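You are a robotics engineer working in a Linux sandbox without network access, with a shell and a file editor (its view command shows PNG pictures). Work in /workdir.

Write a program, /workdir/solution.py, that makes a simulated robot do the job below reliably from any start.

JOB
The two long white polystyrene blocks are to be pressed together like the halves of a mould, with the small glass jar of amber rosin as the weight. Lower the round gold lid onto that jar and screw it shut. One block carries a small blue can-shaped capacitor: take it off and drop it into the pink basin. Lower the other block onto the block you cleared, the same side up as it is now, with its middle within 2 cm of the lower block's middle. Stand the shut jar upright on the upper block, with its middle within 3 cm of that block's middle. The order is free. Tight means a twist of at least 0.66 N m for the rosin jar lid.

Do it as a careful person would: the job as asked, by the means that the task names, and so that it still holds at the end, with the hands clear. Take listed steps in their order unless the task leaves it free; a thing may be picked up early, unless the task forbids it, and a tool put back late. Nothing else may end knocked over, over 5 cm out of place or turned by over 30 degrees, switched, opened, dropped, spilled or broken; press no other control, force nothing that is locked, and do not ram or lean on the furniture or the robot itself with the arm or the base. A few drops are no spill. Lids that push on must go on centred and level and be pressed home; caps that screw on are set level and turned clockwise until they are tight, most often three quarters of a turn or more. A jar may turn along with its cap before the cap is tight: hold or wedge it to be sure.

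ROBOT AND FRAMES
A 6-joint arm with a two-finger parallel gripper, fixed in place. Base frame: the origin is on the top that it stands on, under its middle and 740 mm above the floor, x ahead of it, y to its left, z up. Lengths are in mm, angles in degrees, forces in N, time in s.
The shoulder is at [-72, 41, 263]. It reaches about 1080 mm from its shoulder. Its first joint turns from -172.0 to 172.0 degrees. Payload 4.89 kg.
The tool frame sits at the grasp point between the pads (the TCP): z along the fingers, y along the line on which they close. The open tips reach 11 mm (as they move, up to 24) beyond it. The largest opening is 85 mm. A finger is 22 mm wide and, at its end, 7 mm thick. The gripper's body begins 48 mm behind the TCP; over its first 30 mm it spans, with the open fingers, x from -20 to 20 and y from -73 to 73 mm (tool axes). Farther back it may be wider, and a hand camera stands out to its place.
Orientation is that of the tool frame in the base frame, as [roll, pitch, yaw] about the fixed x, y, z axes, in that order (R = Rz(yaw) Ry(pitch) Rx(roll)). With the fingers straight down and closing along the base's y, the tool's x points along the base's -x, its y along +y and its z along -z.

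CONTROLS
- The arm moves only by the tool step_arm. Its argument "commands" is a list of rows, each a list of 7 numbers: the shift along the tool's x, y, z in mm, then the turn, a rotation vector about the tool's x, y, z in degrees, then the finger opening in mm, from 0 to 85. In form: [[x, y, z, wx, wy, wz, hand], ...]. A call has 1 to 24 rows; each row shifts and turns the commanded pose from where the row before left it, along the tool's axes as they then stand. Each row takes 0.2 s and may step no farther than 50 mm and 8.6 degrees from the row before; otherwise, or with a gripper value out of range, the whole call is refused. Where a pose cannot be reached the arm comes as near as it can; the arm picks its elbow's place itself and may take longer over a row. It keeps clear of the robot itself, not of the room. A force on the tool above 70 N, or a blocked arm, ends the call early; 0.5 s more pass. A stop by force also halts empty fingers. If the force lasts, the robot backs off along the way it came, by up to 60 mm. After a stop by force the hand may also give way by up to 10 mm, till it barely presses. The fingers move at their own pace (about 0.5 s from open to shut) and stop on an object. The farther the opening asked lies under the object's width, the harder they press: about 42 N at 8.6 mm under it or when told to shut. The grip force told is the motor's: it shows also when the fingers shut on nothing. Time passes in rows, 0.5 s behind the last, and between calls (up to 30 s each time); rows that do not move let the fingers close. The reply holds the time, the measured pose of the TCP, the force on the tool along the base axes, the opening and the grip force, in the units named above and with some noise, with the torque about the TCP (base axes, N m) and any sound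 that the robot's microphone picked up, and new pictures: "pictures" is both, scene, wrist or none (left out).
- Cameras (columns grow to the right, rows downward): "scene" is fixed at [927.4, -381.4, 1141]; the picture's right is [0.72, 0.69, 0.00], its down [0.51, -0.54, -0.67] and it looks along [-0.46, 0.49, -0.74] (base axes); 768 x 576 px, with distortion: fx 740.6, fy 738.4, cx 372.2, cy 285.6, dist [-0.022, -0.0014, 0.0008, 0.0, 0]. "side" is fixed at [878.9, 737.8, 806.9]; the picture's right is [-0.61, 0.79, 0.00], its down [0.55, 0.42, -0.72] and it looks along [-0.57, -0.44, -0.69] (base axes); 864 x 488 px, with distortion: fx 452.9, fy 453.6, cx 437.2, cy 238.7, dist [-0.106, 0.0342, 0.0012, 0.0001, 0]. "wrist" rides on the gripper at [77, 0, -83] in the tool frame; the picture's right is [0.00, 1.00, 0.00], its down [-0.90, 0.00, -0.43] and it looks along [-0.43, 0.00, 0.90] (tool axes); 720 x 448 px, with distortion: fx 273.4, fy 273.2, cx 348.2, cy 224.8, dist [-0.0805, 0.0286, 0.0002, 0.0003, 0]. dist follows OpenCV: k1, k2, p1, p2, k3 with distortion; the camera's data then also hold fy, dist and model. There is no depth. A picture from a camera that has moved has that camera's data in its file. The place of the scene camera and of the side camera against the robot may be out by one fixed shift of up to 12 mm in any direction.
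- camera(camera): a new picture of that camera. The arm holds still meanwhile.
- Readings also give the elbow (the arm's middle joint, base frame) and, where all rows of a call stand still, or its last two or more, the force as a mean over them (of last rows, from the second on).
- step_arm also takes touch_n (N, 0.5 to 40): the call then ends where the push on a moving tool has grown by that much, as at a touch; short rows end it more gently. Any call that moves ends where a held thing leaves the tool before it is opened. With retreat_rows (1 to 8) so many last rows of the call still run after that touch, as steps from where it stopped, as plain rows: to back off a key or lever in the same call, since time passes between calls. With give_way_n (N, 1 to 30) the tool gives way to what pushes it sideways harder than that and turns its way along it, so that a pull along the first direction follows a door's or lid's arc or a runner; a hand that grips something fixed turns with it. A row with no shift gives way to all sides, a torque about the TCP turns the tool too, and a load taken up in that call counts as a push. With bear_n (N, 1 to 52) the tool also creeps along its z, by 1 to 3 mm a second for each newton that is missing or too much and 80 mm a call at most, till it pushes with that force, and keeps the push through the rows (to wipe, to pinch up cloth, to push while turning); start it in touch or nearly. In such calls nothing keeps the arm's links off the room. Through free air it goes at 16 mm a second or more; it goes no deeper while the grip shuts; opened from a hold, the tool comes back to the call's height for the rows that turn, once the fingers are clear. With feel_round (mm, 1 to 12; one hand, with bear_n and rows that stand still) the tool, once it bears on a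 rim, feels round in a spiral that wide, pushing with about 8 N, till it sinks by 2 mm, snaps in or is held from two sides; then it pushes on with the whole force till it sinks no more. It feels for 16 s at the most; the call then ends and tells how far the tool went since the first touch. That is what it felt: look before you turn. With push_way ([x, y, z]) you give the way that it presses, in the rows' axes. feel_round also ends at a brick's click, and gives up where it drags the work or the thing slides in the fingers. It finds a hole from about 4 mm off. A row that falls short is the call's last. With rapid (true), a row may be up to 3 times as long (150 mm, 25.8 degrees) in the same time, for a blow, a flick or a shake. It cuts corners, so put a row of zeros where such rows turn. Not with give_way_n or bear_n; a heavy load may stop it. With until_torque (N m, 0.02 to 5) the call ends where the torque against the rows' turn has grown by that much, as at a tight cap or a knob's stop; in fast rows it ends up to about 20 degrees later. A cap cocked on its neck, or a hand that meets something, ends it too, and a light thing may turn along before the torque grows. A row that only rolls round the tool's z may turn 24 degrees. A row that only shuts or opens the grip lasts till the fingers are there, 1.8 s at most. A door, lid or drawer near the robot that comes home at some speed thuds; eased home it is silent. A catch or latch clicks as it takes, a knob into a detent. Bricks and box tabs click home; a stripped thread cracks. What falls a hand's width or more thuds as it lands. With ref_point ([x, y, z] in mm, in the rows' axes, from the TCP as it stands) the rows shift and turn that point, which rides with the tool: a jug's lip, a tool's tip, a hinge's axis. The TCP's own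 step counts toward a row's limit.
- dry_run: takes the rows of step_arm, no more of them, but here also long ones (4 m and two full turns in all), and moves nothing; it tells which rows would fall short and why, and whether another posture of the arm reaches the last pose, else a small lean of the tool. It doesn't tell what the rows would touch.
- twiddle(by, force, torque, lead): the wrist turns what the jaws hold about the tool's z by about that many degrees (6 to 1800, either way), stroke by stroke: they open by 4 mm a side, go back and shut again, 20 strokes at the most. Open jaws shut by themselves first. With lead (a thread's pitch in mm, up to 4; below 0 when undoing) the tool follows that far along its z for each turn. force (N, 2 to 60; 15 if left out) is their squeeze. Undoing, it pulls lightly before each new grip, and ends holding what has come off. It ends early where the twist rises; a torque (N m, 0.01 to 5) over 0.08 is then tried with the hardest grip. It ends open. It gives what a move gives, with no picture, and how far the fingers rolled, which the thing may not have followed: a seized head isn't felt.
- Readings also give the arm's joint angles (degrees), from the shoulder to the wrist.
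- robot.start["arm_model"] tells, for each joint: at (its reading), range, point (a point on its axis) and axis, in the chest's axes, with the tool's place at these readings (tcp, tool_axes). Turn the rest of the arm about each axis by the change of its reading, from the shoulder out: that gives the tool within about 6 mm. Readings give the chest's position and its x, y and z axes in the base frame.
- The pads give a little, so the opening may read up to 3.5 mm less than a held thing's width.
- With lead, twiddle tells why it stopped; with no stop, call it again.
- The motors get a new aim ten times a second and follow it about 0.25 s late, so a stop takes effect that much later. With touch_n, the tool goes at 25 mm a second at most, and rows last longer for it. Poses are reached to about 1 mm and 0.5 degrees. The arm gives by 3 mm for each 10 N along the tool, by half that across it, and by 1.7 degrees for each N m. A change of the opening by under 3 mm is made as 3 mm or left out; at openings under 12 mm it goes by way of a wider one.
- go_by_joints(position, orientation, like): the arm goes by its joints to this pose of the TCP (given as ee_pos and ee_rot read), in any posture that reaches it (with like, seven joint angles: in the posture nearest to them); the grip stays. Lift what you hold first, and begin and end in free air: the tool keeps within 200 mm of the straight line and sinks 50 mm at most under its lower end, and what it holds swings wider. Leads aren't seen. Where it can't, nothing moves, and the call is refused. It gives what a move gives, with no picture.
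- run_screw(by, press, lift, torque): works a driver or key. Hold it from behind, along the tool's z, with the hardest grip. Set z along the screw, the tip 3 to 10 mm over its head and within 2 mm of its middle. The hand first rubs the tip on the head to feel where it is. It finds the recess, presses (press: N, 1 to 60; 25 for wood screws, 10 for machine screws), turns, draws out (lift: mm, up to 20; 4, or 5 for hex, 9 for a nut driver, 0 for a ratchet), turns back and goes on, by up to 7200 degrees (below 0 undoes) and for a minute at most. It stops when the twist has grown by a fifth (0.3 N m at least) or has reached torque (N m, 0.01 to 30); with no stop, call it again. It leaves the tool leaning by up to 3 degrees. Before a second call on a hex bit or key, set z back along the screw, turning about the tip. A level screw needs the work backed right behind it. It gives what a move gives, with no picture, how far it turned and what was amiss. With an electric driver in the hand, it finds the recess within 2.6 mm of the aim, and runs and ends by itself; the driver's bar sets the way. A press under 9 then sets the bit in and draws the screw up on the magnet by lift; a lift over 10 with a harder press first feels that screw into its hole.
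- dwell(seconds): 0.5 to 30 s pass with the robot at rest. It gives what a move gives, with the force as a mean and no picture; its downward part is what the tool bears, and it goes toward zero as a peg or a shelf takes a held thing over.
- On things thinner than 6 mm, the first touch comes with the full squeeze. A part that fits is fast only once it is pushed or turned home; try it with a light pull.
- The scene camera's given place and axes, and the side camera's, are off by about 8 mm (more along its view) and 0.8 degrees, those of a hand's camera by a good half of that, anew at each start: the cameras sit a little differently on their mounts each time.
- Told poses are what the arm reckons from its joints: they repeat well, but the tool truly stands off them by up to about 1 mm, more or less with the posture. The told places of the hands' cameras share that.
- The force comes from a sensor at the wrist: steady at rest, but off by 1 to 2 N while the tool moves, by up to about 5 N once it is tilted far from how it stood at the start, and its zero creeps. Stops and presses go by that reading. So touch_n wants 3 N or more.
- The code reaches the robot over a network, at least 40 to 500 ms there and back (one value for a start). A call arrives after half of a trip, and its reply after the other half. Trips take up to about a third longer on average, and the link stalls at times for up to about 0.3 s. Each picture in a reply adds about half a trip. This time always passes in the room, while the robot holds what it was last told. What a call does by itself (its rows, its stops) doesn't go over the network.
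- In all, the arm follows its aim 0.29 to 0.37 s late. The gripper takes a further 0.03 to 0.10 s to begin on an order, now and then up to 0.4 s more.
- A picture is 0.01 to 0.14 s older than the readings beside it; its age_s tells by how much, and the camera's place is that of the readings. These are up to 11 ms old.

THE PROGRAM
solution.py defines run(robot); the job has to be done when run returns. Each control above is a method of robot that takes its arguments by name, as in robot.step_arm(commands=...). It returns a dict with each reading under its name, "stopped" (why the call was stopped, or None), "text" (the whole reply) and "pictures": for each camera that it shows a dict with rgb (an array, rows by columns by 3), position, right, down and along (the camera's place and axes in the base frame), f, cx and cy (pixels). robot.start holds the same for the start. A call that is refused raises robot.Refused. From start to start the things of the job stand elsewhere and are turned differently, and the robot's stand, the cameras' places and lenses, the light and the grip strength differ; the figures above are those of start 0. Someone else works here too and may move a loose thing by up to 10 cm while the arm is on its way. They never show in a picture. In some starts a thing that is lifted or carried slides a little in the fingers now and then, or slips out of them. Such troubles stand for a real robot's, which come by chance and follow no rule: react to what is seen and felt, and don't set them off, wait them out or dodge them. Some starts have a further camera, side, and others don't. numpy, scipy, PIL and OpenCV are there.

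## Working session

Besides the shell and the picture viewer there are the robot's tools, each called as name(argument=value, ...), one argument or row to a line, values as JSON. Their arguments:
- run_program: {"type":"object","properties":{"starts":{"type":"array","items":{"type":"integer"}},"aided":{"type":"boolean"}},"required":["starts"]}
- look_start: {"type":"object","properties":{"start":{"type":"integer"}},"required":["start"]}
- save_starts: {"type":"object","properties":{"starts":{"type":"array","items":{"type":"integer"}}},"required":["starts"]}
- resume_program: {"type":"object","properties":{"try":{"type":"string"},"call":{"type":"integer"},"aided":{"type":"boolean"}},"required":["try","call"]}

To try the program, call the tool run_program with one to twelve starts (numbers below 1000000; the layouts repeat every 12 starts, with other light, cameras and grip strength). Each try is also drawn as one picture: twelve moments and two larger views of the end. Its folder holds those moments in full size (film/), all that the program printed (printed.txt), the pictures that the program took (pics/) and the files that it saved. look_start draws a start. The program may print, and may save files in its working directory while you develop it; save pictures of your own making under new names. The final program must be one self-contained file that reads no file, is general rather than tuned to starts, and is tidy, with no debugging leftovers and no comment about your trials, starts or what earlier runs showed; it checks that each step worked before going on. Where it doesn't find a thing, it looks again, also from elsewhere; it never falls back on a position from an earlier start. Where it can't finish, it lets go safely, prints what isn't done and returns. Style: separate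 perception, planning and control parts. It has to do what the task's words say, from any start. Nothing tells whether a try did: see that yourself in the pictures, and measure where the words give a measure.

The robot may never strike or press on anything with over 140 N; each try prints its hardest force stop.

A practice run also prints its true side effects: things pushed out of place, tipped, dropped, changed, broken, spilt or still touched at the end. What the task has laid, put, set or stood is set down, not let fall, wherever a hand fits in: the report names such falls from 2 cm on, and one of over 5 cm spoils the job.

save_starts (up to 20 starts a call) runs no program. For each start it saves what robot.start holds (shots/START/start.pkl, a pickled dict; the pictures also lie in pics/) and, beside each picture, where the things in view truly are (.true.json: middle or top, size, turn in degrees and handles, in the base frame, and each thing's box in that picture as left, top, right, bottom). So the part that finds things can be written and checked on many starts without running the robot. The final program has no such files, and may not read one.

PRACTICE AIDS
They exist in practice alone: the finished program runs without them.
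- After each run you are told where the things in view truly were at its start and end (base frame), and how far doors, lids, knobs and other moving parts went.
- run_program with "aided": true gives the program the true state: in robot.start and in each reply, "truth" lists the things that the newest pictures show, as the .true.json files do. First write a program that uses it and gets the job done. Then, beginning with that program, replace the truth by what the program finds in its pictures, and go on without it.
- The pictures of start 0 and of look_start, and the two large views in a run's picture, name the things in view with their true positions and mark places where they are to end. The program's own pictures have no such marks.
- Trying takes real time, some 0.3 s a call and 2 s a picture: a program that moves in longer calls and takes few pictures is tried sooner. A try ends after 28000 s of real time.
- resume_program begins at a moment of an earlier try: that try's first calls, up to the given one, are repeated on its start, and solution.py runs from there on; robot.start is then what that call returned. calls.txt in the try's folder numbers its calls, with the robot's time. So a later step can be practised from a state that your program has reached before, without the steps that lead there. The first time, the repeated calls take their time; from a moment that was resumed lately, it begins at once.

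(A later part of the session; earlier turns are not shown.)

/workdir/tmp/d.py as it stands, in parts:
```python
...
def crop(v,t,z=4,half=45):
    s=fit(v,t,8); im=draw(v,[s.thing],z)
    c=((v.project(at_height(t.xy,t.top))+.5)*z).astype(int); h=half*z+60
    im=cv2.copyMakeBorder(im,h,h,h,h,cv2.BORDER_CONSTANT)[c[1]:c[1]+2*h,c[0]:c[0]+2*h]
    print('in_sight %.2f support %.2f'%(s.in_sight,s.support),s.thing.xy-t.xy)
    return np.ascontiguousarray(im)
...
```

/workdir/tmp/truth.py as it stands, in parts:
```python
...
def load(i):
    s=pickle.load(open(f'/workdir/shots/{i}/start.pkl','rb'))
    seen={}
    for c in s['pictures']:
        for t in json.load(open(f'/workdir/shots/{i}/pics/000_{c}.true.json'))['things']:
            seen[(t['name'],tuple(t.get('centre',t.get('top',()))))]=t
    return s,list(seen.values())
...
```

```bash
cd /workdir && ls src; wc -l src/*; cat src/4*.py
```

```text
0_head.py
1_perception.py
2_planning.py
3_control.py
4_job.py
dev_trace.py
  210 src/0_head.py
  432 src/1_perception.py
  257 src/2_planning.py
  167 src/3_control.py
  486 src/4_job.py
  100 src/dev_trace.py
 1652 total
# ======================================================================================
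# The job
# ======================================================================================

LOWER, UPPER, CAPACITOR = "lower block", "upper block", "capacitor"
OVERVIEW_HEIGHT = 340.0
TIGHT_TORQUES = [0.72] * 4 + [0.69] * 5     # stroke by stroke; 0.66 is needed
FULL_PRESS = 67.5           # on the lid; the jar then bears over 0.7 N m before it turns along
TIP_OPENING = 47.0          # sets the fingertips just inside the lid's rim
CAN_AREA = 250.0            # the least that the capacitor covers in the basin, in square mm
STACK_SLACK, JAR_SLACK = 14.0, 20.0         # accepted off the middle; 20 and 30 are allowed
RESTING_LID = 35.4          # height of the lid's underside when it lies on the jar's neck


class Job:
    """The steps of the job; each looks first, so that it can be taken up again after a setback."""

    def __init__(self, robot):
        self.robot = robot
        self.reach = Reach(robot.start)
        self.arm = Arm(robot, self.reach)
        self.scene = Scene()
        self.things = self.scene.things
        self.planner = Planner(self.scene, self.reach)
        self.kinds = {LOWER: [BLOCK], UPPER: [BLOCK], CAPACITOR: [CAN, LYING_CAN],
                      "jar": [JAR], "lid": [LID], "basin": [BASIN]}
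        self.last_seen = {}         # where to begin the search for a thing that is lost
        self.failed_grasps = []
        self.hold = None
        self.litter = math.inf      # area covered in the basin before the capacitor went in

    # ---- moving and looking ----------------------------------------------------------

    def travel(self, goal):
        """Go up, across and down to a pose in free air."""
        start = self.arm.pose
        waypoints = []
        if distance(start.xy, goal.xy) > 6 or abs(wrap(start.heading - goal.heading)) > 4:
            height = self.planner.travel_height(start, goal, self.arm.opening, self.hold)
            if not self.hold:
                height += 25
            if height > start.z:
                waypoints.append(self.reach.drawn_in(replace(start, z=height), 8))
            if height > goal.z:
                waypoints.append(replace(goal, z=height))
        self.arm.move(*waypoints, goal, step=30.0 if self.hold else 45.0)
        self.check_hold()

    def view(self):
        screens = hand_solids(self.arm.pose, self.arm.opening)[:5]
        if self.hold:
            screens.append(self.hold.thing_at(self.arm.pose).solid)
        return View(self.arm.picture("wrist"), self.scene.mount, screens)

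    def lose(self, name, xy):
        self.things.pop(name, None)
        self.last_seen[name] = xy

    def search_poses(self, name):
        """Where to look for a thing: where it was, where the other cameras put it, all round."""
        if name in self.last_seen:
            pose = self.planner.viewpoint(self.last_seen[name], 280.0)
            yield from (pose, self.reach.rolled_to(pose, 110.0))
        known = [thing.xy for thing in self.scene.blocks()]
        near = known + list(self.last_seen.values())
        cameras = [camera for camera in self.robot.start["pictures"] if camera != "wrist"]
        pictures = [self.arm.picture(camera) for camera in cameras + ["wrist"]]
        places = [lead.xy for lead in leads(pictures, self.kinds[name][0])
                  if all(distance(xy, lead.xy) > 100 for xy in known)
                  and (not near or min(distance(near, lead.xy)) < 600)][:3]
        centre = near[0] if near else np.array(self.robot.start["ee_pos"][:2])
        for xy in places + [centre] + list(centre + circle(270.0, 6)):
            if distance(xy, self.reach.foot) > self.reach.NEAREST + 30:
                yield self.planner.viewpoint(xy, OVERVIEW_HEIGHT)

    def search(self, name):
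        for pose in self.search_poses(name):
            self.travel(pose)
            view = self.view()
            self.scene.follow(view)
            if self.scene.seek([view], name, self.kinds[name], pose.xy, 400):
                return
        raise Setback(f"the {name} is nowhere to be seen")

    def examine(self, name, vantage):
        """See a thing from the pose that vantage gives for it, following it if it was moved.

        A search farther afield is made only with an empty hand. If that finds the thing just
        where it was missed, it is only the vantage that shows it badly.
        """
        missed = None
        for _ in range(5):
            if name not in self.things:
                self.search(name)
            before = self.things[name]
            self.travel(vantage(before))
            view = self.view()
            if name in self.scene.follow(view):
                if before.close_to(self.things[name]):
                    return view
            elif missed and missed.close_to(before):
                return view
            elif self.hold:
                raise Setback(f"the {name} is not where it was")
            else:
                missed = before
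                self.lose(name, before.xy)
        raise Setback(f"the {name} could not be seen clearly")

    # ---- taking and setting down -----------------------------------------------------

    def check_hold(self):
        if self.hold and not self.arm.holding:
            name, self.hold = self.hold.name, None
            self.lose(name, self.arm.pose.xy)
            raise Setback(f"the {name} slipped out of the fingers")

    def take(self, name):
        """Look at a thing from just over it, come down round it and grip it."""
        self.arm.set_opening(WIDE_OPEN)
        self.examine(name, lambda _: self.planner.hover(name, self.failed_grasps))
        thing = self.things[name]
        pose, opening = self.planner.grasp(name, self.failed_grasps)
        self.arm.order = opening
        self.travel(pose.raised(thing.kind.height - GRIPS[thing.kind].tips + 25))
        self.arm.settle(replace(pose, z=self.arm.pose.z), 1.0)
        if thing.kind is LID:
            blocked = self.reach_round_lid(pose, opening)
        else:
            blocked = self.arm.feel_down(pose)
        if blocked or not self.arm.grip(thing.width_across(pose.heading)):
            self.failed_grasps.append(pose)
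            self.arm.set_opening(opening)
            raise Setback(f"the fingers did not get round the {name}")
        pose = self.arm.pose
        along = direction(pose.heading)
        centred = replace(thing, xy=pose.xy + along * (along @ (thing.xy - pose.xy)))
        if thing.kind is BLOCK:
            centred = replace(centred, yaw=pose.heading)
        self.hold = Hold(name, centred, pose, opening)
        del self.things[name]

    def reach_round_lid(self, pose, opening):
        """The lid is so flat that the tips must feel the bench; returns whether they fell short."""
        swing = tip_reach(LID.width) - tip_reach(opening) + GRIPS[LID].tips
        touched = self.arm.feel_down(pose.raised(-swing - 3))
        if self.arm.pose.z > pose.z - swing + 3.5:
            return True
        self.arm.rise(swing if touched else swing + 3)
        return False

    def lower_onto(self, pose, early=22.0, force=5.0):
        """Carry the held thing over pose and lower it until it is borne.

        That may be early by so many mm, since it may have slid down in the fingers.
        """
        self.travel(pose.raised(early + 8))
        self.arm.settle(pose.raised(early + 8))
        touched = self.arm.feel_down(pose.raised(-4), force)
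        self.check_hold()
        if not touched or self.arm.pose.z > pose.z + early:
            raise Setback(f"the {self.hold.name} did not come to rest where it should")

    def let_go(self, z):
        """Open the fingers on a thing that now stands at height z, and lift them clear of it."""
        hold, self.hold = self.hold, None
        self.things[hold.name] = replace(hold.thing_at(self.arm.pose), z=z)
        self.arm.set_opening(hold.opening)
        self.arm.rise(hold.thing.kind.height - GRIPS[hold.thing.kind].tips + 30)

    def shift_to_free_spot(self, name, turning):
        self.take(name)
        spots = self.planner.free_spots(name, self.hold.thing, turning)
        self.lower_onto(self.planner.release(self.hold, spots, 0.0))
        self.let_go(0.0)

    def free_hand(self):
        """Put back what is held, or set it down where it is, and lift the hand clear."""
        self.arm.unload()
        if self.hold:
            try:
                self.arm.rest()
                self.check_hold()
                hold = self.hold
                self.arm.rise(15)
                self.lower_onto(hold.pose)
                self.let_go(hold.thing.z)
            except Setback:
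                if self.hold:
                    hold, self.hold = self.hold, None
                    self.arm.feel_down(replace(self.arm.pose, z=hold.pose.z - hold.thing.z - 3))
                    self.arm.set_opening(hold.opening)
                    self.lose(hold.name, self.arm.pose.xy)
        pose = self.arm.pose
        if pose.z < 270:
            self.arm.move(self.reach.drawn_in(replace(pose, z=270.0), 8))

    # ---- the steps -------------------------------------------------------------------

    def carries_capacitor(self):
        """Whether the block that is taken for the lower one has the capacitor on it."""
        view = self.examine(LOWER, lambda block: self.planner.viewpoint(block.xy, block.top + 200))
        block = self.things[LOWER]
        if self.scene.seek([view], CAPACITOR, [CAN], block.xy, BLOCK.half_length + 5):
            can = self.things[CAPACITOR]
            if can.z == block.top and block.gap(can.xy) < 5:
                return True
            del self.things[CAPACITOR]
        return False

    def survey(self):
        """Find the things, and find from them how the hand camera truly sits."""
        self.arm.set_opening(WIDE_OPEN)
        for name in (LOWER, UPPER):
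            if name not in self.things:
                if not self.scene.seek([self.view()], name, [BLOCK], self.arm.pose.xy, 400):
                    self.search(name)
        if not self.carries_capacitor():
            self.things[LOWER], self.things[UPPER] = self.things[UPPER], self.things[LOWER]
            if not self.carries_capacitor():
                raise Setback("neither block shows the capacitor")

        views = []
        for pose in self.planner.calibration_poses(self.things[LOWER]):
            self.travel(pose)
            views.append(self.view())
            self.scene.follow(views[-1])
        for name in ("jar", "lid"):
            self.scene.seek(views, name, self.kinds[name], self.things[LOWER].xy, 450)
        mount, agreement = calibrate(views, self.scene.others(CAPACITOR, "basin"))
        dbg("mount", np.round(mount, 2), round(agreement, 2), list(self.things))  #DBG
        if agreement < 0.75:
            raise Setback("the views of the things do not agree")
        self.scene.mount = mount
        self.scene.bare = BareMap(self.things[LOWER].xy)
        for view in views:
            self.scene.follow(view)
        for name in ("jar", "lid", "basin"):
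            if name not in self.things:
                self.search(name)

    def look_into_basin(self):
        def vantage(basin):
            heading = self.planner.basin_heading()
            return self.planner.viewpoint(basin.xy - 25 * direction(heading), 300.0, heading)

        self.arm.order = WIDE_OPEN
        view = self.examine("basin", vantage)
        return basin_contents(view, self.things["basin"])

    def drop_into_basin(self, spot):
        """Let the held capacitor go just over the basin's floor, at spot from its middle."""
        def over(offset, z):
            xy = self.things["basin"].xy + offset
            return replace(self.hold.pose_for(xy, z, self.planner.basin_heading()), lean=0.0)

        for _ in range(3):
            self.travel(over(0.0, BASIN.height + 60))
            self.scene.follow(self.view())
            pose = over(spot, 18.0)
            self.travel(pose.raised(BASIN.height))
            self.arm.feel_down(pose)
            self.check_hold()
            if self.arm.pose.z < pose.z + 30:
                self.hold, self.last_seen[CAPACITOR] = None, pose.xy
                self.arm.set_opening(self.arm.opening + 16)
                self.arm.rise(BASIN.height + 40, 40.0)
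                return
        raise Setback("the hand does not get down into the basin")

    def clear_block(self):
        """Take the capacitor off its block and drop it into the basin from low down."""
        litter, spot = self.look_into_basin()
        if CAPACITOR in self.things:
            self.litter = litter
        if litter < self.litter + CAN_AREA:
            self.take(CAPACITOR)
            self.drop_into_basin(spot)
            litter, _ = self.look_into_basin()
        dbg("litter", self.litter, litter)  #DBG
        if litter < self.litter + CAN_AREA:
            raise Setback("the capacitor is not to be seen in the basin")

    def jar_has_room(self):
        jar = self.things["jar"]
        return jar.z == 0 and self.planner.slack("jar", jar.kind, jar.xy, turning=True) > -4

    def make_room_for_jar(self, vantage):
        """See the jar, and bring it to where the upright hand can turn on it, if need be."""
        for _ in range(3):
            self.arm.order = WIDE_OPEN
            self.examine("jar", vantage)
            if self.jar_has_room():
                return
            self.shift_to_free_spot("jar", turning=True)
        raise Setback("the jar has no room round it")

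    def seat_lid(self, pose):
        """Lower the held lid to pose on the jar; returns whether it went over the neck."""
        self.travel(pose.raised(22))
        lid_alone = self.arm.weigh()
        self.kinds["jar"] = [JAR, SHUT_JAR]
        self.lower_onto(pose, early=14.0, force=3.5)
        touch = self.arm.pose.z
        dbg("lid on", np.round(self.arm.pose.point - pose.point, 1))  #DBG
        if touch > pose.z + 2:
            self.arm.feel_round()
            dbg("lid on", np.round(self.arm.pose.point - pose.point, 1))  #DBG
        if self.arm.pose.z < max(pose.z + 2, touch - 4):
            return True
        # The hand also stays high if the lid has slid down in it; seated, the lid lifts the jar.
        borne = self.arm.pose
        self.arm.rise(12)
        return self.arm.weigh() > lid_alone + 0.6 and self.arm.feel_down(borne.raised(-4))

    def screw_lid_on(self):
        """Take the lid, lower it onto the jar's neck and run it down to its seat."""
        if "lid" not in self.things:
            self.search("lid")
        if self.planner.grasp("lid")[0].lean:
            self.shift_to_free_spot("lid", turning=False)
        self.take("lid")
        if abs(self.hold.pose.lean) > 3:
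            raise Setback("the lid is out of the upright hand's reach")

        for _ in range(3):
            self.examine("jar", lambda jar: self.reach.rolled_to(
                Pose(jar.xy, 125.0, 0.0), -100.0).camera_over())
            if not self.jar_has_room():
                raise Setback("the jar has been moved to where it cannot be shut")
            jar = self.things["jar"]
            pose = self.hold.pose_for(jar.xy, RESTING_LID, self.arm.pose.heading)
            if self.seat_lid(pose) and self.arm.run_down():
                dbg("run down", round(wrap(pose.heading - self.arm.pose.heading)), round(self.arm.pose.z - pose.z, 1))  #DBG
                self.hold, self.last_seen["lid"] = None, jar.xy
                self.things["jar"] = replace(jar, kind=SHUT_JAR)
                self.arm.set_opening(76.0)
                self.arm.rise(30)
                return
        raise Setback("the lid does not drop over the jar's neck")

    def shut_jar(self):
        def above(jar):
            return self.planner.viewpoint(jar.xy, jar.top + 170)

        self.make_room_for_jar(above)
        if self.things["jar"].kind is JAR:
            self.screw_lid_on()
            self.examine("jar", above)
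        if self.things["jar"].kind is JAR:
            raise Setback("the lid is not on the jar")
        self.kinds["jar"] = [SHUT_JAR]
        self.things.pop("lid", None)

    def twist_lid(self, depth, torque):
        """Set the fingertips on the lid for one stroke; see Arm.press_and_twist."""
        def on_lid(jar):
            return self.reach.rolled_to(Pose(jar.xy, jar.top + tip_reach(TIP_OPENING), 0.0), -30.0)

        self.make_room_for_jar(lambda jar: on_lid(jar).raised(80))
        pose = on_lid(self.things["jar"])
        self.arm.order = TIP_OPENING
        self.arm.move(pose.raised(10), step=25.0)
        self.arm.settle(pose.raised(10), 0.8)
        if not self.arm.feel_down(pose.raised(-7)) or abs(self.arm.pose.z - pose.z) > 3:
            raise Setback("the lid does not sit level on the jar")
        dbg("top", round(self.arm.pose.z - pose.z, 1))  #DBG
        return self.arm.press_and_twist(depth, torque)

    def tighten(self):
        """Twist the lid under a press just short of the arm's limit, and prove the torque."""
        stretch = distance(self.things["jar"].xy, self.reach.foot) if "jar" in self.things else 0.0
        depth = 0.95 * FULL_PRESS * (0.09 + 0.0006 * stretch)
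        for torque in TIGHT_TORQUES:
            tight, press = self.twist_lid(depth, torque)
            if tight:
                return
            if press:
                depth *= np.clip(FULL_PRESS / press, 0.955, 1.05)
        raise Setback("the jar turns along before the lid is tight")

    def stack_offset(self):
        """How far the upper block is from the middle of the lower; infinite if it is not on it."""
        lower, upper = self.things.get(LOWER), self.things.get(UPPER)
        if lower and upper and upper.z == lower.top:
            return distance(lower.xy, upper.xy)
        return math.inf

    def check_stack(self):
        if self.stack_offset() > STACK_SLACK:
            raise Setback("the upper block does not sit on the middle of the lower")

    def examine_stack(self):
        """From the side, where the lower block shows even under the upper."""
        def vantage(block):
            across = self.planner.near_side(block)
            return self.planner.viewpoint(block.xy + 115 * direction(across), 355.0, across)

        self.examine(LOWER, vantage)
        if UPPER in self.things and self.things[UPPER].z > 0:
            self.examine(UPPER, vantage)

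    def stack_blocks(self):
        """Lower the free block onto the cleared one."""
        def on_top(lower):
            lengthwise = lower.yaw, lower.yaw + 180
            return self.planner.release(self.hold, [lower.xy], lower.top, lengthwise)

        def beside(lower):
            """Far enough to one side for the held block not to hide the lower."""
            pose = on_top(lower).raised(34)
            return replace(pose, xy=pose.xy + 190 * direction(self.planner.near_side(lower)))

        self.examine_stack()
        if CAPACITOR in self.things and self.things[CAPACITOR].z > 0:
            raise Setback("the capacitor is still on a block")
        if self.stack_offset() > STACK_SLACK:
            self.take(UPPER)
            self.examine(LOWER, beside)
            self.lower_onto(on_top(self.things[LOWER]))
            self.let_go(self.things[LOWER].top)
            self.arm.order = WIDE_OPEN
            self.examine_stack()
            dbg("stack", self.stack_offset())  #DBG
        self.check_stack()

    def weigh_down(self):
        """Stand the shut jar on the middle of the upper block."""
        def on_top(block):
            crosswise = block.yaw + 90, block.yaw - 90
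            return self.planner.release(self.hold, [block.xy], block.top, crosswise)

        if self.stack_offset() > STACK_SLACK:
            if "jar" not in self.things or self.things["jar"].z > 0:
                self.shift_to_free_spot("jar", turning=False)
            self.stack_blocks()
        self.take("jar")
        self.examine(UPPER, lambda block: on_top(block).raised(60).camera_over())
        self.check_stack()
        self.lower_onto(on_top(self.things[UPPER]))
        self.let_go(self.things[UPPER].top)
        self.arm.order = WIDE_OPEN
        self.examine("jar", lambda jar: self.planner.viewpoint(
            jar.xy, jar.top + 120, self.arm.pose.heading).camera_over())
        jar, upper = self.things["jar"], self.things[UPPER]
        dbg("end", distance(jar.xy, upper.xy), jar.z, self.stack_offset())  #DBG
        if jar.z != upper.top or distance(jar.xy, upper.xy) > JAR_SLACK:
            raise Setback("the jar does not stand on the middle of the upper block")
        self.check_stack()

    def attempt(self, step, tries=6):
        """Take a step, again after each setback; returns whether it worked."""
        for _ in range(tries):
            try:
                step()
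                return True
            except FAILURES as failure:
                print(f"{step.__name__}: {failure}")
                try:
                    self.free_hand()
                except FAILURES as second:
                    print(f"freeing the hand: {second}")
        return False


def run(robot):
    job = Job(robot)
    aims = {job.survey: "finding the things",
            job.clear_block: "dropping the capacitor into the basin",
            job.shut_jar: "putting the lid on the jar",
            job.tighten: "proving the lid tight",
            job.stack_blocks: "stacking the blocks",
            job.weigh_down: "standing the jar on the blocks"}
    # Each step with those that it needs. A capacitor that has fallen between the blocks
    # comes within reach once they are stacked.
    order = [(job.survey, []),
             (job.clear_block, [job.survey]),
             (job.shut_jar, [job.survey]),
             (job.tighten, [job.shut_jar]),
             (job.stack_blocks, [job.survey]),
             (job.clear_block, [job.stack_blocks]),
             (job.weigh_down, [job.shut_jar, job.stack_blocks])]
    for step, needs in order:
        if step in aims and not any(need in aims for need in needs) and job.attempt(step):
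            del aims[step]
    print("Not done: " + "; ".join(aims.values()) + "." if aims else "The job is done.")
```

```bash
cd /workdir && python - <<'E'
from PIL import Image, ImageDraw
import json,glob
d='runs/048_start223/pics/'
names=['052','054','057','073','075','091','104','106','108','115','136','138','145','150','156','162']
W,H=480,299
im=Image.new('RGB',(W*4,H*4))
for i,n in enumerate(names):
    a=Image.open(d+n+'_wrist.png').resize((W,H))
    j=json.load(open(d+n+'_wrist.json'))
    ImageDraw.Draw(a).text((4,4),n+' '+str([round(x) for x in j['position']]),fill=(255,255,0))
    im.paste(a,((i%4)*W,(i//4)*H))
im.save('tmp/m1.png')
E
sed -n 40,200p runs/048_start223/calls.txt | tr '\n' ';' | cut -c1-4000; cat src/3_control.py
```

```text
40 69.9 s step_arm;41 71.2 s step_arm;42 71.3 s camera;43 76.1 s step_arm;44 76.2 s camera;45 79.4 s step_arm;46 79.5 s camera;47 80.6 s step_arm;48 84.7 s step_arm;49 86.2 s step_arm;50 88.8 s step_arm;51 89.8 s step_arm;52 90.7 s step_arm;53 91.6 s step_arm;54 94.8 s step_arm;55 96.3 s step_arm;56 97.8 s step_arm;57 100.2 s step_arm;58 100.3 s camera;59 102.4 s step_arm;60 102.5 s camera;61 103.8 s step_arm;62 107.4 s step_arm;63 108.3 s step_arm;64 110.4 s step_arm;65 115.6 s step_arm;66 116.5 s step_arm;67 117.4 s step_arm;68 120.6 s step_arm;69 122.1 s step_arm;70 123.2 s step_arm;71 124.8 s step_arm;72 127.6 s step_arm;73 127.7 s camera;74 131.4 s step_arm;75 134.7 s step_arm;76 135.6 s step_arm;77 137.8 s step_arm;78 143.3 s step_arm;79 145.5 s step_arm;80 146.8 s step_arm;81 148.3 s step_arm;82 151.0 s step_arm;83 151.1 s camera;84 152.6 s step_arm;85 152.7 s camera;86 155.6 s step_arm;87 155.7 s camera;88 157.2 s step_arm;89 160.8 s step_arm;90 161.7 s step_arm;91 163.8 s step_arm;92 169.2 s step_arm;93 169.3 s camera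;94 171.0 s step_arm;95 172.7 s step_arm;96 173.6 s step_arm;97 174.5 s step_arm;98 175.4 s step_arm;99 176.3 s step_arm;100 178.2 s step_arm;101 195.5 s step_arm;102 196.6 s step_arm;103 197.5 s step_arm;104 199.4 s step_arm;105 202.0 s step_arm;106 203.3 s step_arm;107 210.6 s step_arm;108 212.1 s step_arm;109 213.2 s step_arm;110 216.2 s step_arm;111 216.2 s camera;112 217.9 s step_arm;113 218.0 s camera;114 219.5 s step_arm;115 220.4 s step_arm;116 221.7 s step_arm;117 223.4 s step_arm;118 224.8 s step_arm;119 224.8 s camera;120 226.3 s step_arm;121 227.6 s step_arm;122 229.4 s step_arm;123 230.7 s step_arm;124 230.8 s camera;125 232.3 s step_arm;126 233.5 s step_arm;127 235.2 s step_arm;128 236.5 s step_arm;129 236.7 s camera;130 238.2 s step_arm;131 239.1 s step_arm;132 240.4 s step_arm;133 242.2 s step_arm;134 243.5 s step_arm;135 243.6 s camera;136 245.3 s step_arm;137 245.4 s camera;138 247.2 s step_arm;139 247.3 s camera;140 248.8 s step_arm;141 250.1 s step_arm;142 251.8 s step_arm;143 253.1 s step_arm;144 253.2 s camera;145 255.0 s step_arm;146 255.1 s camera;147 256.9 s step_arm;148 257.0 s camera;149 258.5 s step_arm;150 259.4 s step_arm;151 260.6 s step_arm;152 262.4 s step_arm;153 264.4 s step_arm;154 264.5 s camera;155 266.2 s step_arm;156 269.4 s step_arm;157 269.5 s camera;158 270.9 s step_arm;159 274.9 s step_arm;160 276.4 s step_arm;161 279.4 s step_arm;162 279.4 s camera;163 281.7 s step_arm;164 284.7 s step_arm;165 286.2 s step_arm;166 287.7 s step_arm;167 291.1 s step_arm;168 291.2 s camera;169 292.2 s step_arm;170 292.3 s camera;171 295.5 s step_arm;172 295.6 s camera;173 296.9 s step_arm;174 301.0 s step_arm;175 302.7 s step_arm;176 306.7 s step_arm;177 306.8 s camera;178 308.2 s step_arm;179 309.2 s step_arm;180 310.1 s step_arm;181 311.0 s step_arm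;182 314.1 s step_arm;183 315.6 s step_arm;184 317.2 s step_arm;185 318.9 s step_arm;186 319.0 s camera;187 320.6 s step_arm;188 320.7 s camera;189 324.6 s step_arm;190 324.7 s camera;191 325.1 s camera;192 325.2 s camera;193 325.4 s camera;194 330.1 s step_arm;195 330.2 s camera;196 331.5 s step_arm;197 331.6 s camera;198 332.8 s step_arm;199 332.9 s camera;200 334.0 s step_arm;
# ======================================================================================
# Control
# ======================================================================================

class Arm:
    """Moves the tool by rows and tells what it feels."""
    SQUEEZE = 9.0       # opening asked under a thing's width for the full grip
    # Row by row: share of the depth, turn, and how far the fingers have closed.
    STROKE = ((0, 1, 0), (0.3, 0, 0), (0.3, 0, 5), (0.3, 0, 10), (0.034, 15, 15), (0.033, 24, 15),
              (0.033, 24, 15))

    def __init__(self, robot, reach):
        self.robot, self.reach = robot, reach
        self.state = robot.start
        self.order = min(WIDE_OPEN, robot.start["opening"])

    @property
    def axes(self):
        return Rotation.from_euler("xyz", self.state["ee_rot"], degrees=True).as_matrix()

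    @property
    def pose(self):
        _, y, z = self.axes.T
        heading = bearing(y) + 90
        lean = math.degrees(math.asin(z[:2] @ direction(heading)))
        return Pose(np.array(self.state["ee_pos"][:2]), self.state["ee_pos"][2], heading, lean)

    @property
    def opening(self):
        return float(np.clip(self.state["opening"], 0, WIDE_OPEN))

    @property
    def holding(self):
        return self.state["grasp_force"] > 8 and self.opening > self.order + 1

    def picture(self, camera):
        return self.robot.camera(camera=camera)["pictures"][camera]

    def send(self, rows, **options):
        """Run rows until one is stopped; returns why, or None."""
        for first in range(0, len(rows), 24):
            commands = [[float(value) for value in row] for row in rows[first:first + 24]]
            try:
                self.state = self.robot.step_arm(commands=commands, **options)
            except self.robot.Refused as refusal:
                raise Setback(f"a move was refused: {refusal}") from refusal
            if self.state["stopped"]:
                return self.state["stopped"]
        return None

    def rows_through(self, poses):
        point, axes, rows = self.pose.point, self.axes, []
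        for pose in poses:
            turn = Rotation.from_matrix(axes.T @ pose.axes).as_rotvec(degrees=True)
            parts = math.ceil(max(1, distance(pose.point, point) / 49, distance(turn, 0) / 8.5))
            for _ in range(parts):
                rows.append([*(axes.T @ (pose.point - point)) / parts, *turn / parts, self.order])
                axes = axes @ Rotation.from_rotvec(turn / parts, degrees=True).as_matrix()
            point = pose.point
        return rows

    def move(self, *waypoints, step=40.0):
        """Go through free air."""
        poses = [self.pose]
        for waypoint in waypoints:
            poses += self.reach.route(poses[-1], waypoint, step)
        stopped = self.send(self.rows_through(poses[1:]))
        if stopped:
            raise Setback(f"a move was cut short ({stopped})")

    def settle(self, goal, within=0.5):
        """Take up what a move has left over."""
        for _ in range(3):
            if distance(self.pose.point, goal.point) < within:
                return
            self.move(goal, step=5.0)
        if distance(self.pose.point, goal.point) > 4:
            raise Setback("the arm did not reach its pose")

    def feel_down(self, goal, force=4.0):
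        """Go down to goal, slowly at the end; returns whether something was touched first."""
        start = self.pose
        slow = goal.raised(min(9.0, start.z - goal.z))
        poses = self.reach.route(start, slow, 5.0) + self.reach.route(slow, goal, 1.5)
        return bool(self.send(self.rows_through(poses), touch_n=force))

    def rise(self, lift, step=20.0):
        self.move(self.pose.raised(lift), step=step)

    def rest(self, rows=3, **options):
        return self.send([[0, 0, 0, 0, 0, 0, self.order]] * rows, **options)

    def weigh(self):
        """The load on the tool, from the sensor's own zero."""
        self.rest(5)
        return -self.state["contact_force"][2]

    def set_opening(self, opening):
        if abs(opening - self.order) > 0.1 or abs(opening - self.opening) > 3:
            self.order = opening
            self.rest(3)

    def grip(self, width):
        """Shut the fingers; returns whether they hold a thing of that width."""
        self.set_opening(width - self.SQUEEZE)
        return self.holding and -4 < self.opening - width < 3

    def feel_round(self):
        """Circle with a light press until the held lid drops over the neck on whose rim it lies."""
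        self.rest(3, bear_n=8, feel_round=4)
        dbg("feel", self.state["stopped"])  #DBG
        self.unload()

    def run_down(self):
        """Turn the gripped lid clockwise under a light press; returns whether it met its seat."""
        self.rest(3, bear_n=8)
        rows = [[0, 0, 0, 0, 0, turn, self.order] for turn in [3] * 3 + [10] * 18]
        stopped = self.send(rows, bear_n=17, until_torque=0.13) or ""
        self.unload()
        return "torque grew" in stopped

    def unload(self):
        """Back off until the tool no longer presses."""
        for _ in range(4):
            press = self.state["contact_force"][2]
            if press < 6:
                return
            self.send([[0, 0, -press / 5, 0, 0, 0, self.order]] * 2)

    def pressing_rows(self, steps):
        """Rows for steps of (depth, turn, opening) that lean against the arm's bending outwards."""
        swing, axes, rows = self.reach.solve(self.pose)[0], self.axes, []
        for depth, turn, opening in steps:
            outward, across = (axes.T @ at_height(direction(swing + a), 0) for a in (0, 90))
            spin = 0.04 * depth * across + [0, 0, turn]
            rows.append([*depth * ([0, 0, 1] - 0.1 * outward), *spin, opening])
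            axes = axes @ Rotation.from_rotvec(spin, degrees=True).as_matrix()
        return rows

    def press_and_twist(self, depth, torque):
        """With the fingertips on a lid, press it by aiming depth mm lower, turn it and lift off.

        The press holds the jar still on the bench; the fingers close as it grows, or it would
        fold them up. Returns whether the lid took the torque, and the press that was reached:
        infinite if it was more than the arm allows, None if the stroke tells nothing of it.
        """
        steps = [(share * depth, turn, self.order - shut) for share, turn, shut in self.STROKE]
        self.order = steps[-1][2]
        stopped = self.send(self.pressing_rows(steps), until_torque=torque, rapid=True) or ""
        folded = self.opening > LID.width - 10
        press = None
        if "limit" in stopped:
            press = math.inf
        elif not stopped and self.state["torque"][2] > 0.25:
            press = self.state["contact_force"][2]
        dbg("twist", round(depth, 1), torque, "inf" if "limit" in stopped else self.state["contact_force"][2], self.state["torque"][2], self.opening, stopped[11:40])  #DBG
        if folded:
            self.order = WIDE_OPEN
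        retreat = [] if stopped else self.pressing_rows([(-depth / 2, 0, self.order)] * 2)
        for _ in range(3):      # fingertips that leave the lid may end a call as a lost grip
            if not self.send(retreat + [[0, 0, -7, 0, 0, 0, self.order]] * 3):
                break
            retreat = []
        self.unload()
        return "torque grew" in stopped and not folded, press
```

View /workdir/tmp/m1.png

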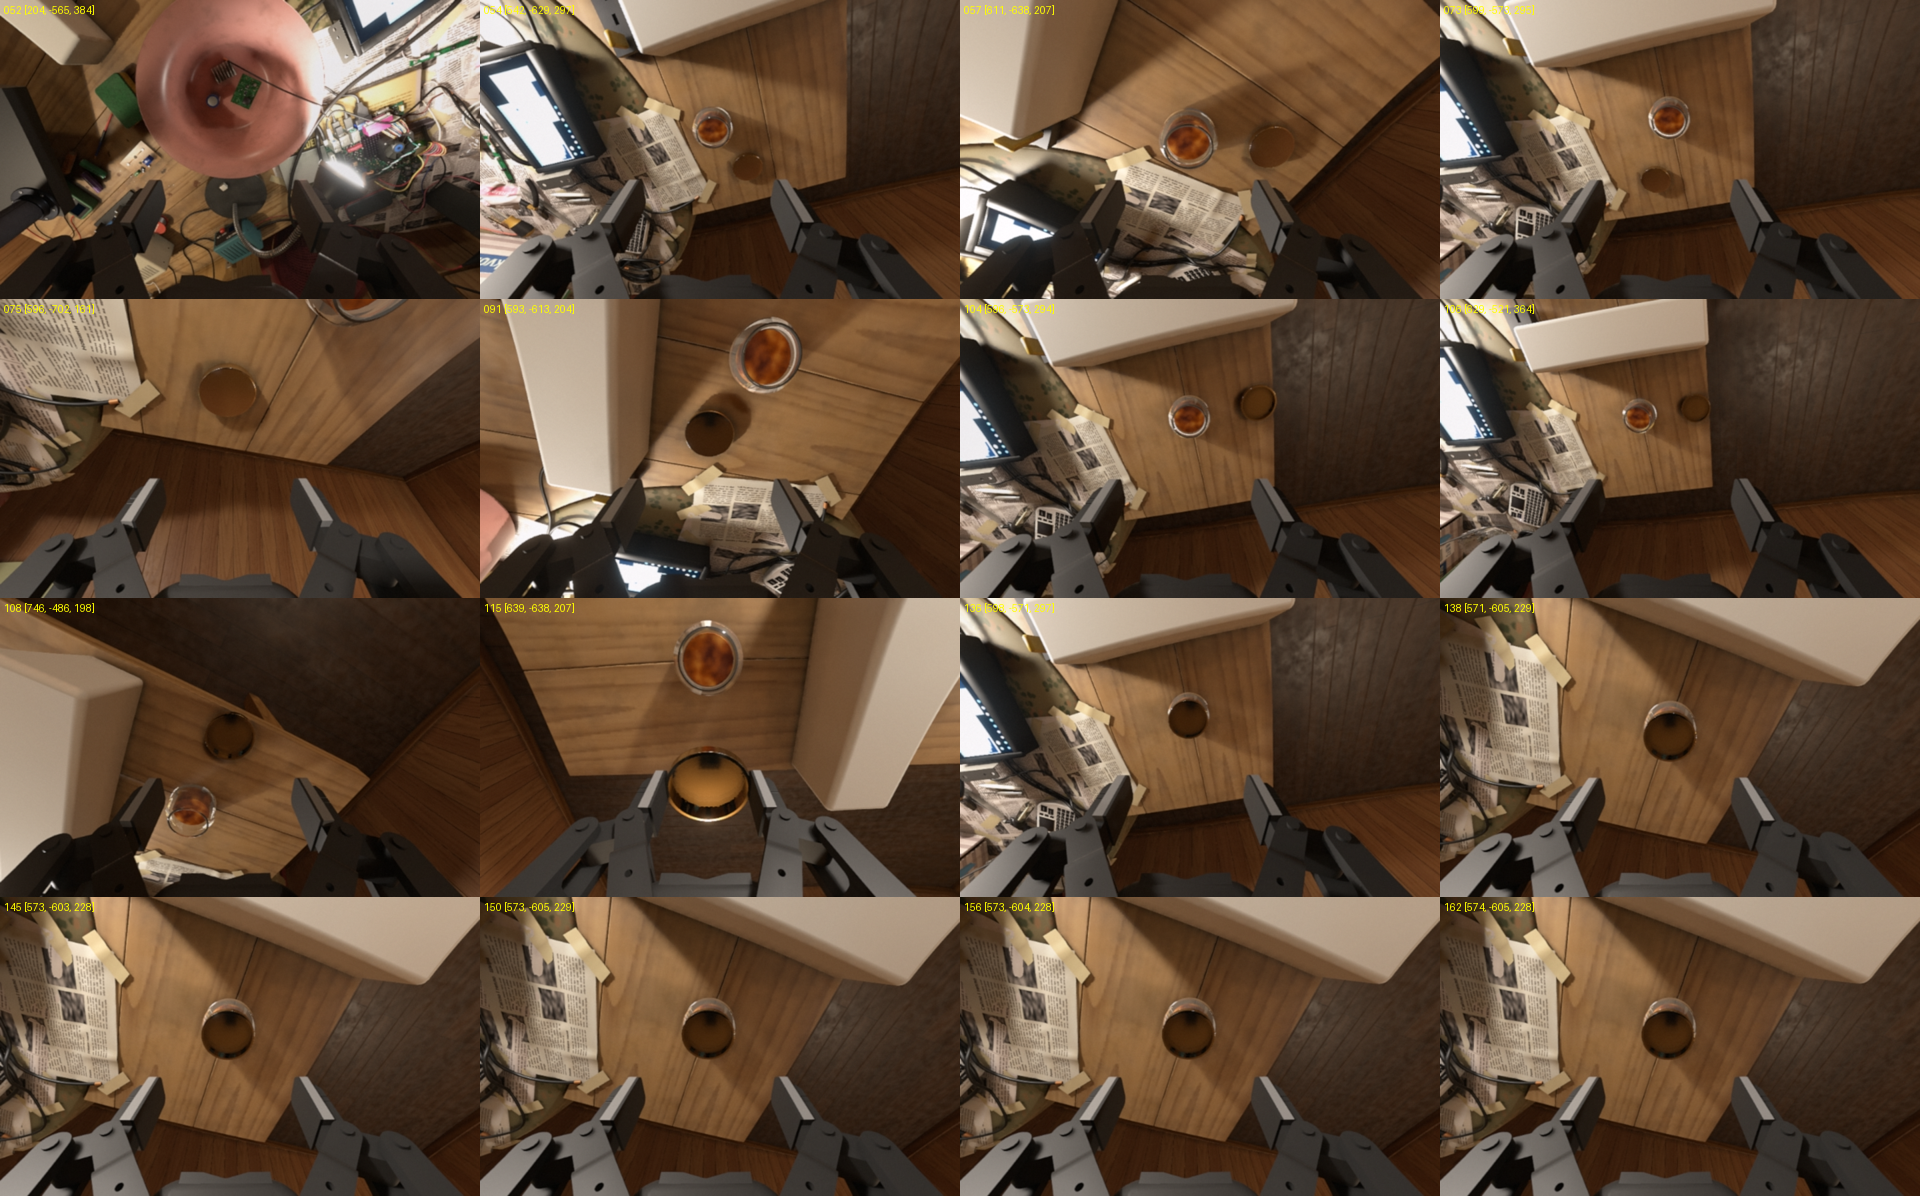

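```bash
cd /workdir && python - <<'E'
from PIL import Image, ImageDraw
import json,glob
d='runs/048_start223/pics/'
items=[('054',403,248),('057',468,218),('075',342,140),('091',345,200),('104',443,155),('108',342,205),('115',343,280),('138',345,200)]
S=120;W=480
im=Image.new('RGB',(W*4,W*2))
for i,(n,x,y) in enumerate(items):
    a=Image.open(d+n+'_wrist.png')
    s=S if n!='115' else 160
    a=a.crop((x-s//2,y-s//2,x+s//2,y+s//2)).resize((W,W),Image.LANCZOS)
    ImageDraw.Draw(a).text((4,4),n,fill=(255,255,0))
    im.paste(a,((i%4)*W,(i//4)*W))
im.save('tmp/m2.png')
E
cat src/0_head.py
```

```text
"""Clear one foam block, stack the other on it and weigh them down with the shut rosin jar.

Lengths are in mm, angles in degrees, forces in N and torques in N m, all in the base frame.
The parts, in order: geometry, perception, planning, control and the job itself.
"""
import itertools
import math
from dataclasses import dataclass, replace

import cv2
import numpy as np
from scipy.linalg import eigh
from scipy.optimize import least_squares
from scipy.spatial.transform import Rotation


class Setback(Exception):
    """A step did not go as planned; it may be tried again after a fresh look."""


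# A picture that makes no sense can also upset the numerics; that, too, calls for a fresh look.
FAILURES = (Setback, ArithmeticError, LookupError, ValueError, cv2.error)


# ======================================================================================
# Geometry
# ======================================================================================

def wrap(angle, period=360.0):
    return (angle + period / 2) % period - period / 2


def direction(angle):
    return np.array([math.cos(math.radians(angle)), math.sin(math.radians(angle))])


def bearing(vector):
    return math.degrees(math.atan2(vector[1], vector[0]))


def turned(vector, angle):
    return vector[0] * direction(angle) + vector[1] * direction(angle + 90)


def distance(a, b):
    return np.linalg.norm(np.asarray(a) - b, axis=-1)


def at_height(xy, z):
    xy = np.asarray(xy, float)
    return np.concatenate([xy, np.full(xy.shape[:-1] + (1,), z)], axis=-1)


def grid(centre, span, cell):
    """Level square grid round centre; the first index runs along x, the second along y."""
    steps = np.arange(-round(span / cell), round(span / cell) + 1) * float(cell)
    return centre + np.stack(np.meshgrid(steps, steps, indexing="ij"), axis=-1)


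def circle(radius, count=48):
    return radius * np.array([direction(a) for a in np.arange(count) * 360 / count])


def lattice(xs, ys, zs):
    return np.stack(np.meshgrid(xs, ys, zs), axis=-1).reshape(-1, 3).astype(float)


@dataclass(frozen=True)
class Solid:
    """A box that is grown by radius across its z; with no length and width, it is a drum."""
    centre: np.ndarray
    axes: np.ndarray
    half: np.ndarray
    radius: float = 0.0

    def gap(self, points):
        beyond = np.maximum(np.abs((points - self.centre) @ self.axes) - self.half, 0)
        across = np.maximum(np.hypot(beyond[..., 0], beyond[..., 1]) - self.radius, 0)
        return np.hypot(across, beyond[..., 2])

    def hides(self, points, eye, margin=3.0):
        """Which of the points lie behind this solid's bounding box, seen from eye."""
        half = self.half + [self.radius, self.radius, 0] + margin
        start = (eye - self.centre) @ self.axes
        rays = (points - eye) @ self.axes + 1e-9
        crossings = np.sort([(-half - start) / rays, (half - start) / rays], axis=0)
        enters, leaves = crossings[0].max(axis=-1), crossings[1].min(axis=-1)
        return (enters < leaves) & (enters < 1) & (leaves > 0)

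    def samples(self, apart=14.0):
        """Points spread through the solid, out to its edges."""
        spans = [np.linspace(-h, h, math.ceil(2 * h / apart) + 1) for h in self.half]
        points = lattice(*spans)
        if self.radius:
            points = (points[:, None] + at_height(circle(self.radius, 12), 0)).reshape(-1, 3)
        return points @ self.axes.T + self.centre


@dataclass(frozen=True)
class Kind:
    """The size of a kind of thing: half its length and width, or its radius, and its height."""
    half_length: float
    half_width: float
    radius: float
    height: float

    @property
    def width(self):
        return 2 * (self.half_width + self.radius)


BLOCK = Kind(130.0, 30.0, 0.0, 90.0)
CAN = Kind(0.0, 0.0, 12.5, 36.0)
LYING_CAN = Kind(18.0, 12.5, 0.0, 25.0)
JAR = Kind(0.0, 0.0, 32.0, 41.0)
LID = Kind(0.0, 0.0, 28.5, 9.0)
SHUT_JAR = Kind(0.0, 0.0, 32.0, 43.5)
BASIN = Kind(0.0, 0.0, 144.0, 103.0)
BLOCK_BEVEL = 3.5
MOUTH_RADIUS, ROSIN_RADIUS, ROSIN_HEIGHT = 21.8, 23.4, 22.0


@dataclass(frozen=True)
class Thing:
    """A thing in its place: its middle, the height of its underside and its long direction."""
    kind: Kind
    xy: np.ndarray
    z: float = 0.0
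    yaw: float = 0.0

    @property
    def top(self):
        return self.z + self.kind.height

    @property
    def axes(self):
        c, s = direction(self.yaw)
        return np.array([[c, -s, 0], [s, c, 0], [0, 0, 1]])

    @property
    def solid(self):
        kind = self.kind
        half = np.array([kind.half_length, kind.half_width, kind.height / 2])
        return Solid(at_height(self.xy, self.z + half[2]), self.axes, half, kind.radius)

    def width_across(self, heading):
        along, across = np.abs(direction(heading - self.yaw))
        kind = self.kind
        return 2 * (kind.half_width * along + kind.half_length * across + kind.radius)

    def gap(self, xy):
        """Level distance of points from the thing's footprint."""
        return self.solid.gap(at_height(xy, self.top))

    def to_base(self, points):
        return points @ self.axes.T + at_height(self.xy, self.z)

    def to_local(self, points):
        return (points - at_height(self.xy, self.z)) @ self.axes

    def close_to(self, other):
        return (self.kind is other.kind and self.z == other.z and distance(self.xy, other.xy) < 10
                and abs(wrap(self.yaw - other.yaw, 180)) < 8)

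    def nudged(self, change):
        return replace(self, xy=self.xy + change[:2], yaw=self.yaw + change[2])


@dataclass(frozen=True)
class Pose:
    """The tool, fingers down: its camera sits towards heading, its tips swing there by lean."""
    xy: np.ndarray
    z: float
    heading: float
    lean: float = 0.0

    @property
    def point(self):
        return at_height(self.xy, self.z)

    @property
    def axes(self):
        return Rotation.from_euler("ZXY", [self.heading, 180, self.lean], degrees=True).as_matrix()

    def raised(self, lift):
        return replace(self, z=self.z + lift)

    def camera_over(self):
        """The pose that has the hand's camera where this one has its fingers."""
        return replace(self, xy=self.xy - CAMERA_AHEAD * direction(self.heading))


WIDE_OPEN, PAD_HALF_WIDTH, CAMERA_AHEAD = 85.0, 11.0, 77.0


def tip_reach(opening):
    """How far the fingertips reach beyond the TCP; they swing on links as they open."""
    return math.sqrt(57.0 ** 2 - (opening / 2 - 6) ** 2) - 32.8


def hand_solids(pose, opening):
    """The pads, the fingers' knees, the knuckles, the body and, last, the camera."""
    tip, axes = tip_reach(opening), pose.axes
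    parts = [((0, side * (opening / 2 + 4), tip - 19), (PAD_HALF_WIDTH, 4, 19)) for side in (-1, 1)]
    parts += [((0, side * (opening / 2 + 12), tip - 50), (14, 14, 12)) for side in (-1, 1)]
    parts += [((0, 0, -63), (20, 73, 15)), ((-7, 0, -130), (47, 40, 50)),
              ((73, 0, -98), (33, 24, 22))]
    return [Solid(pose.point + axes @ centre, axes, np.array(half)) for centre, half in parts]
```

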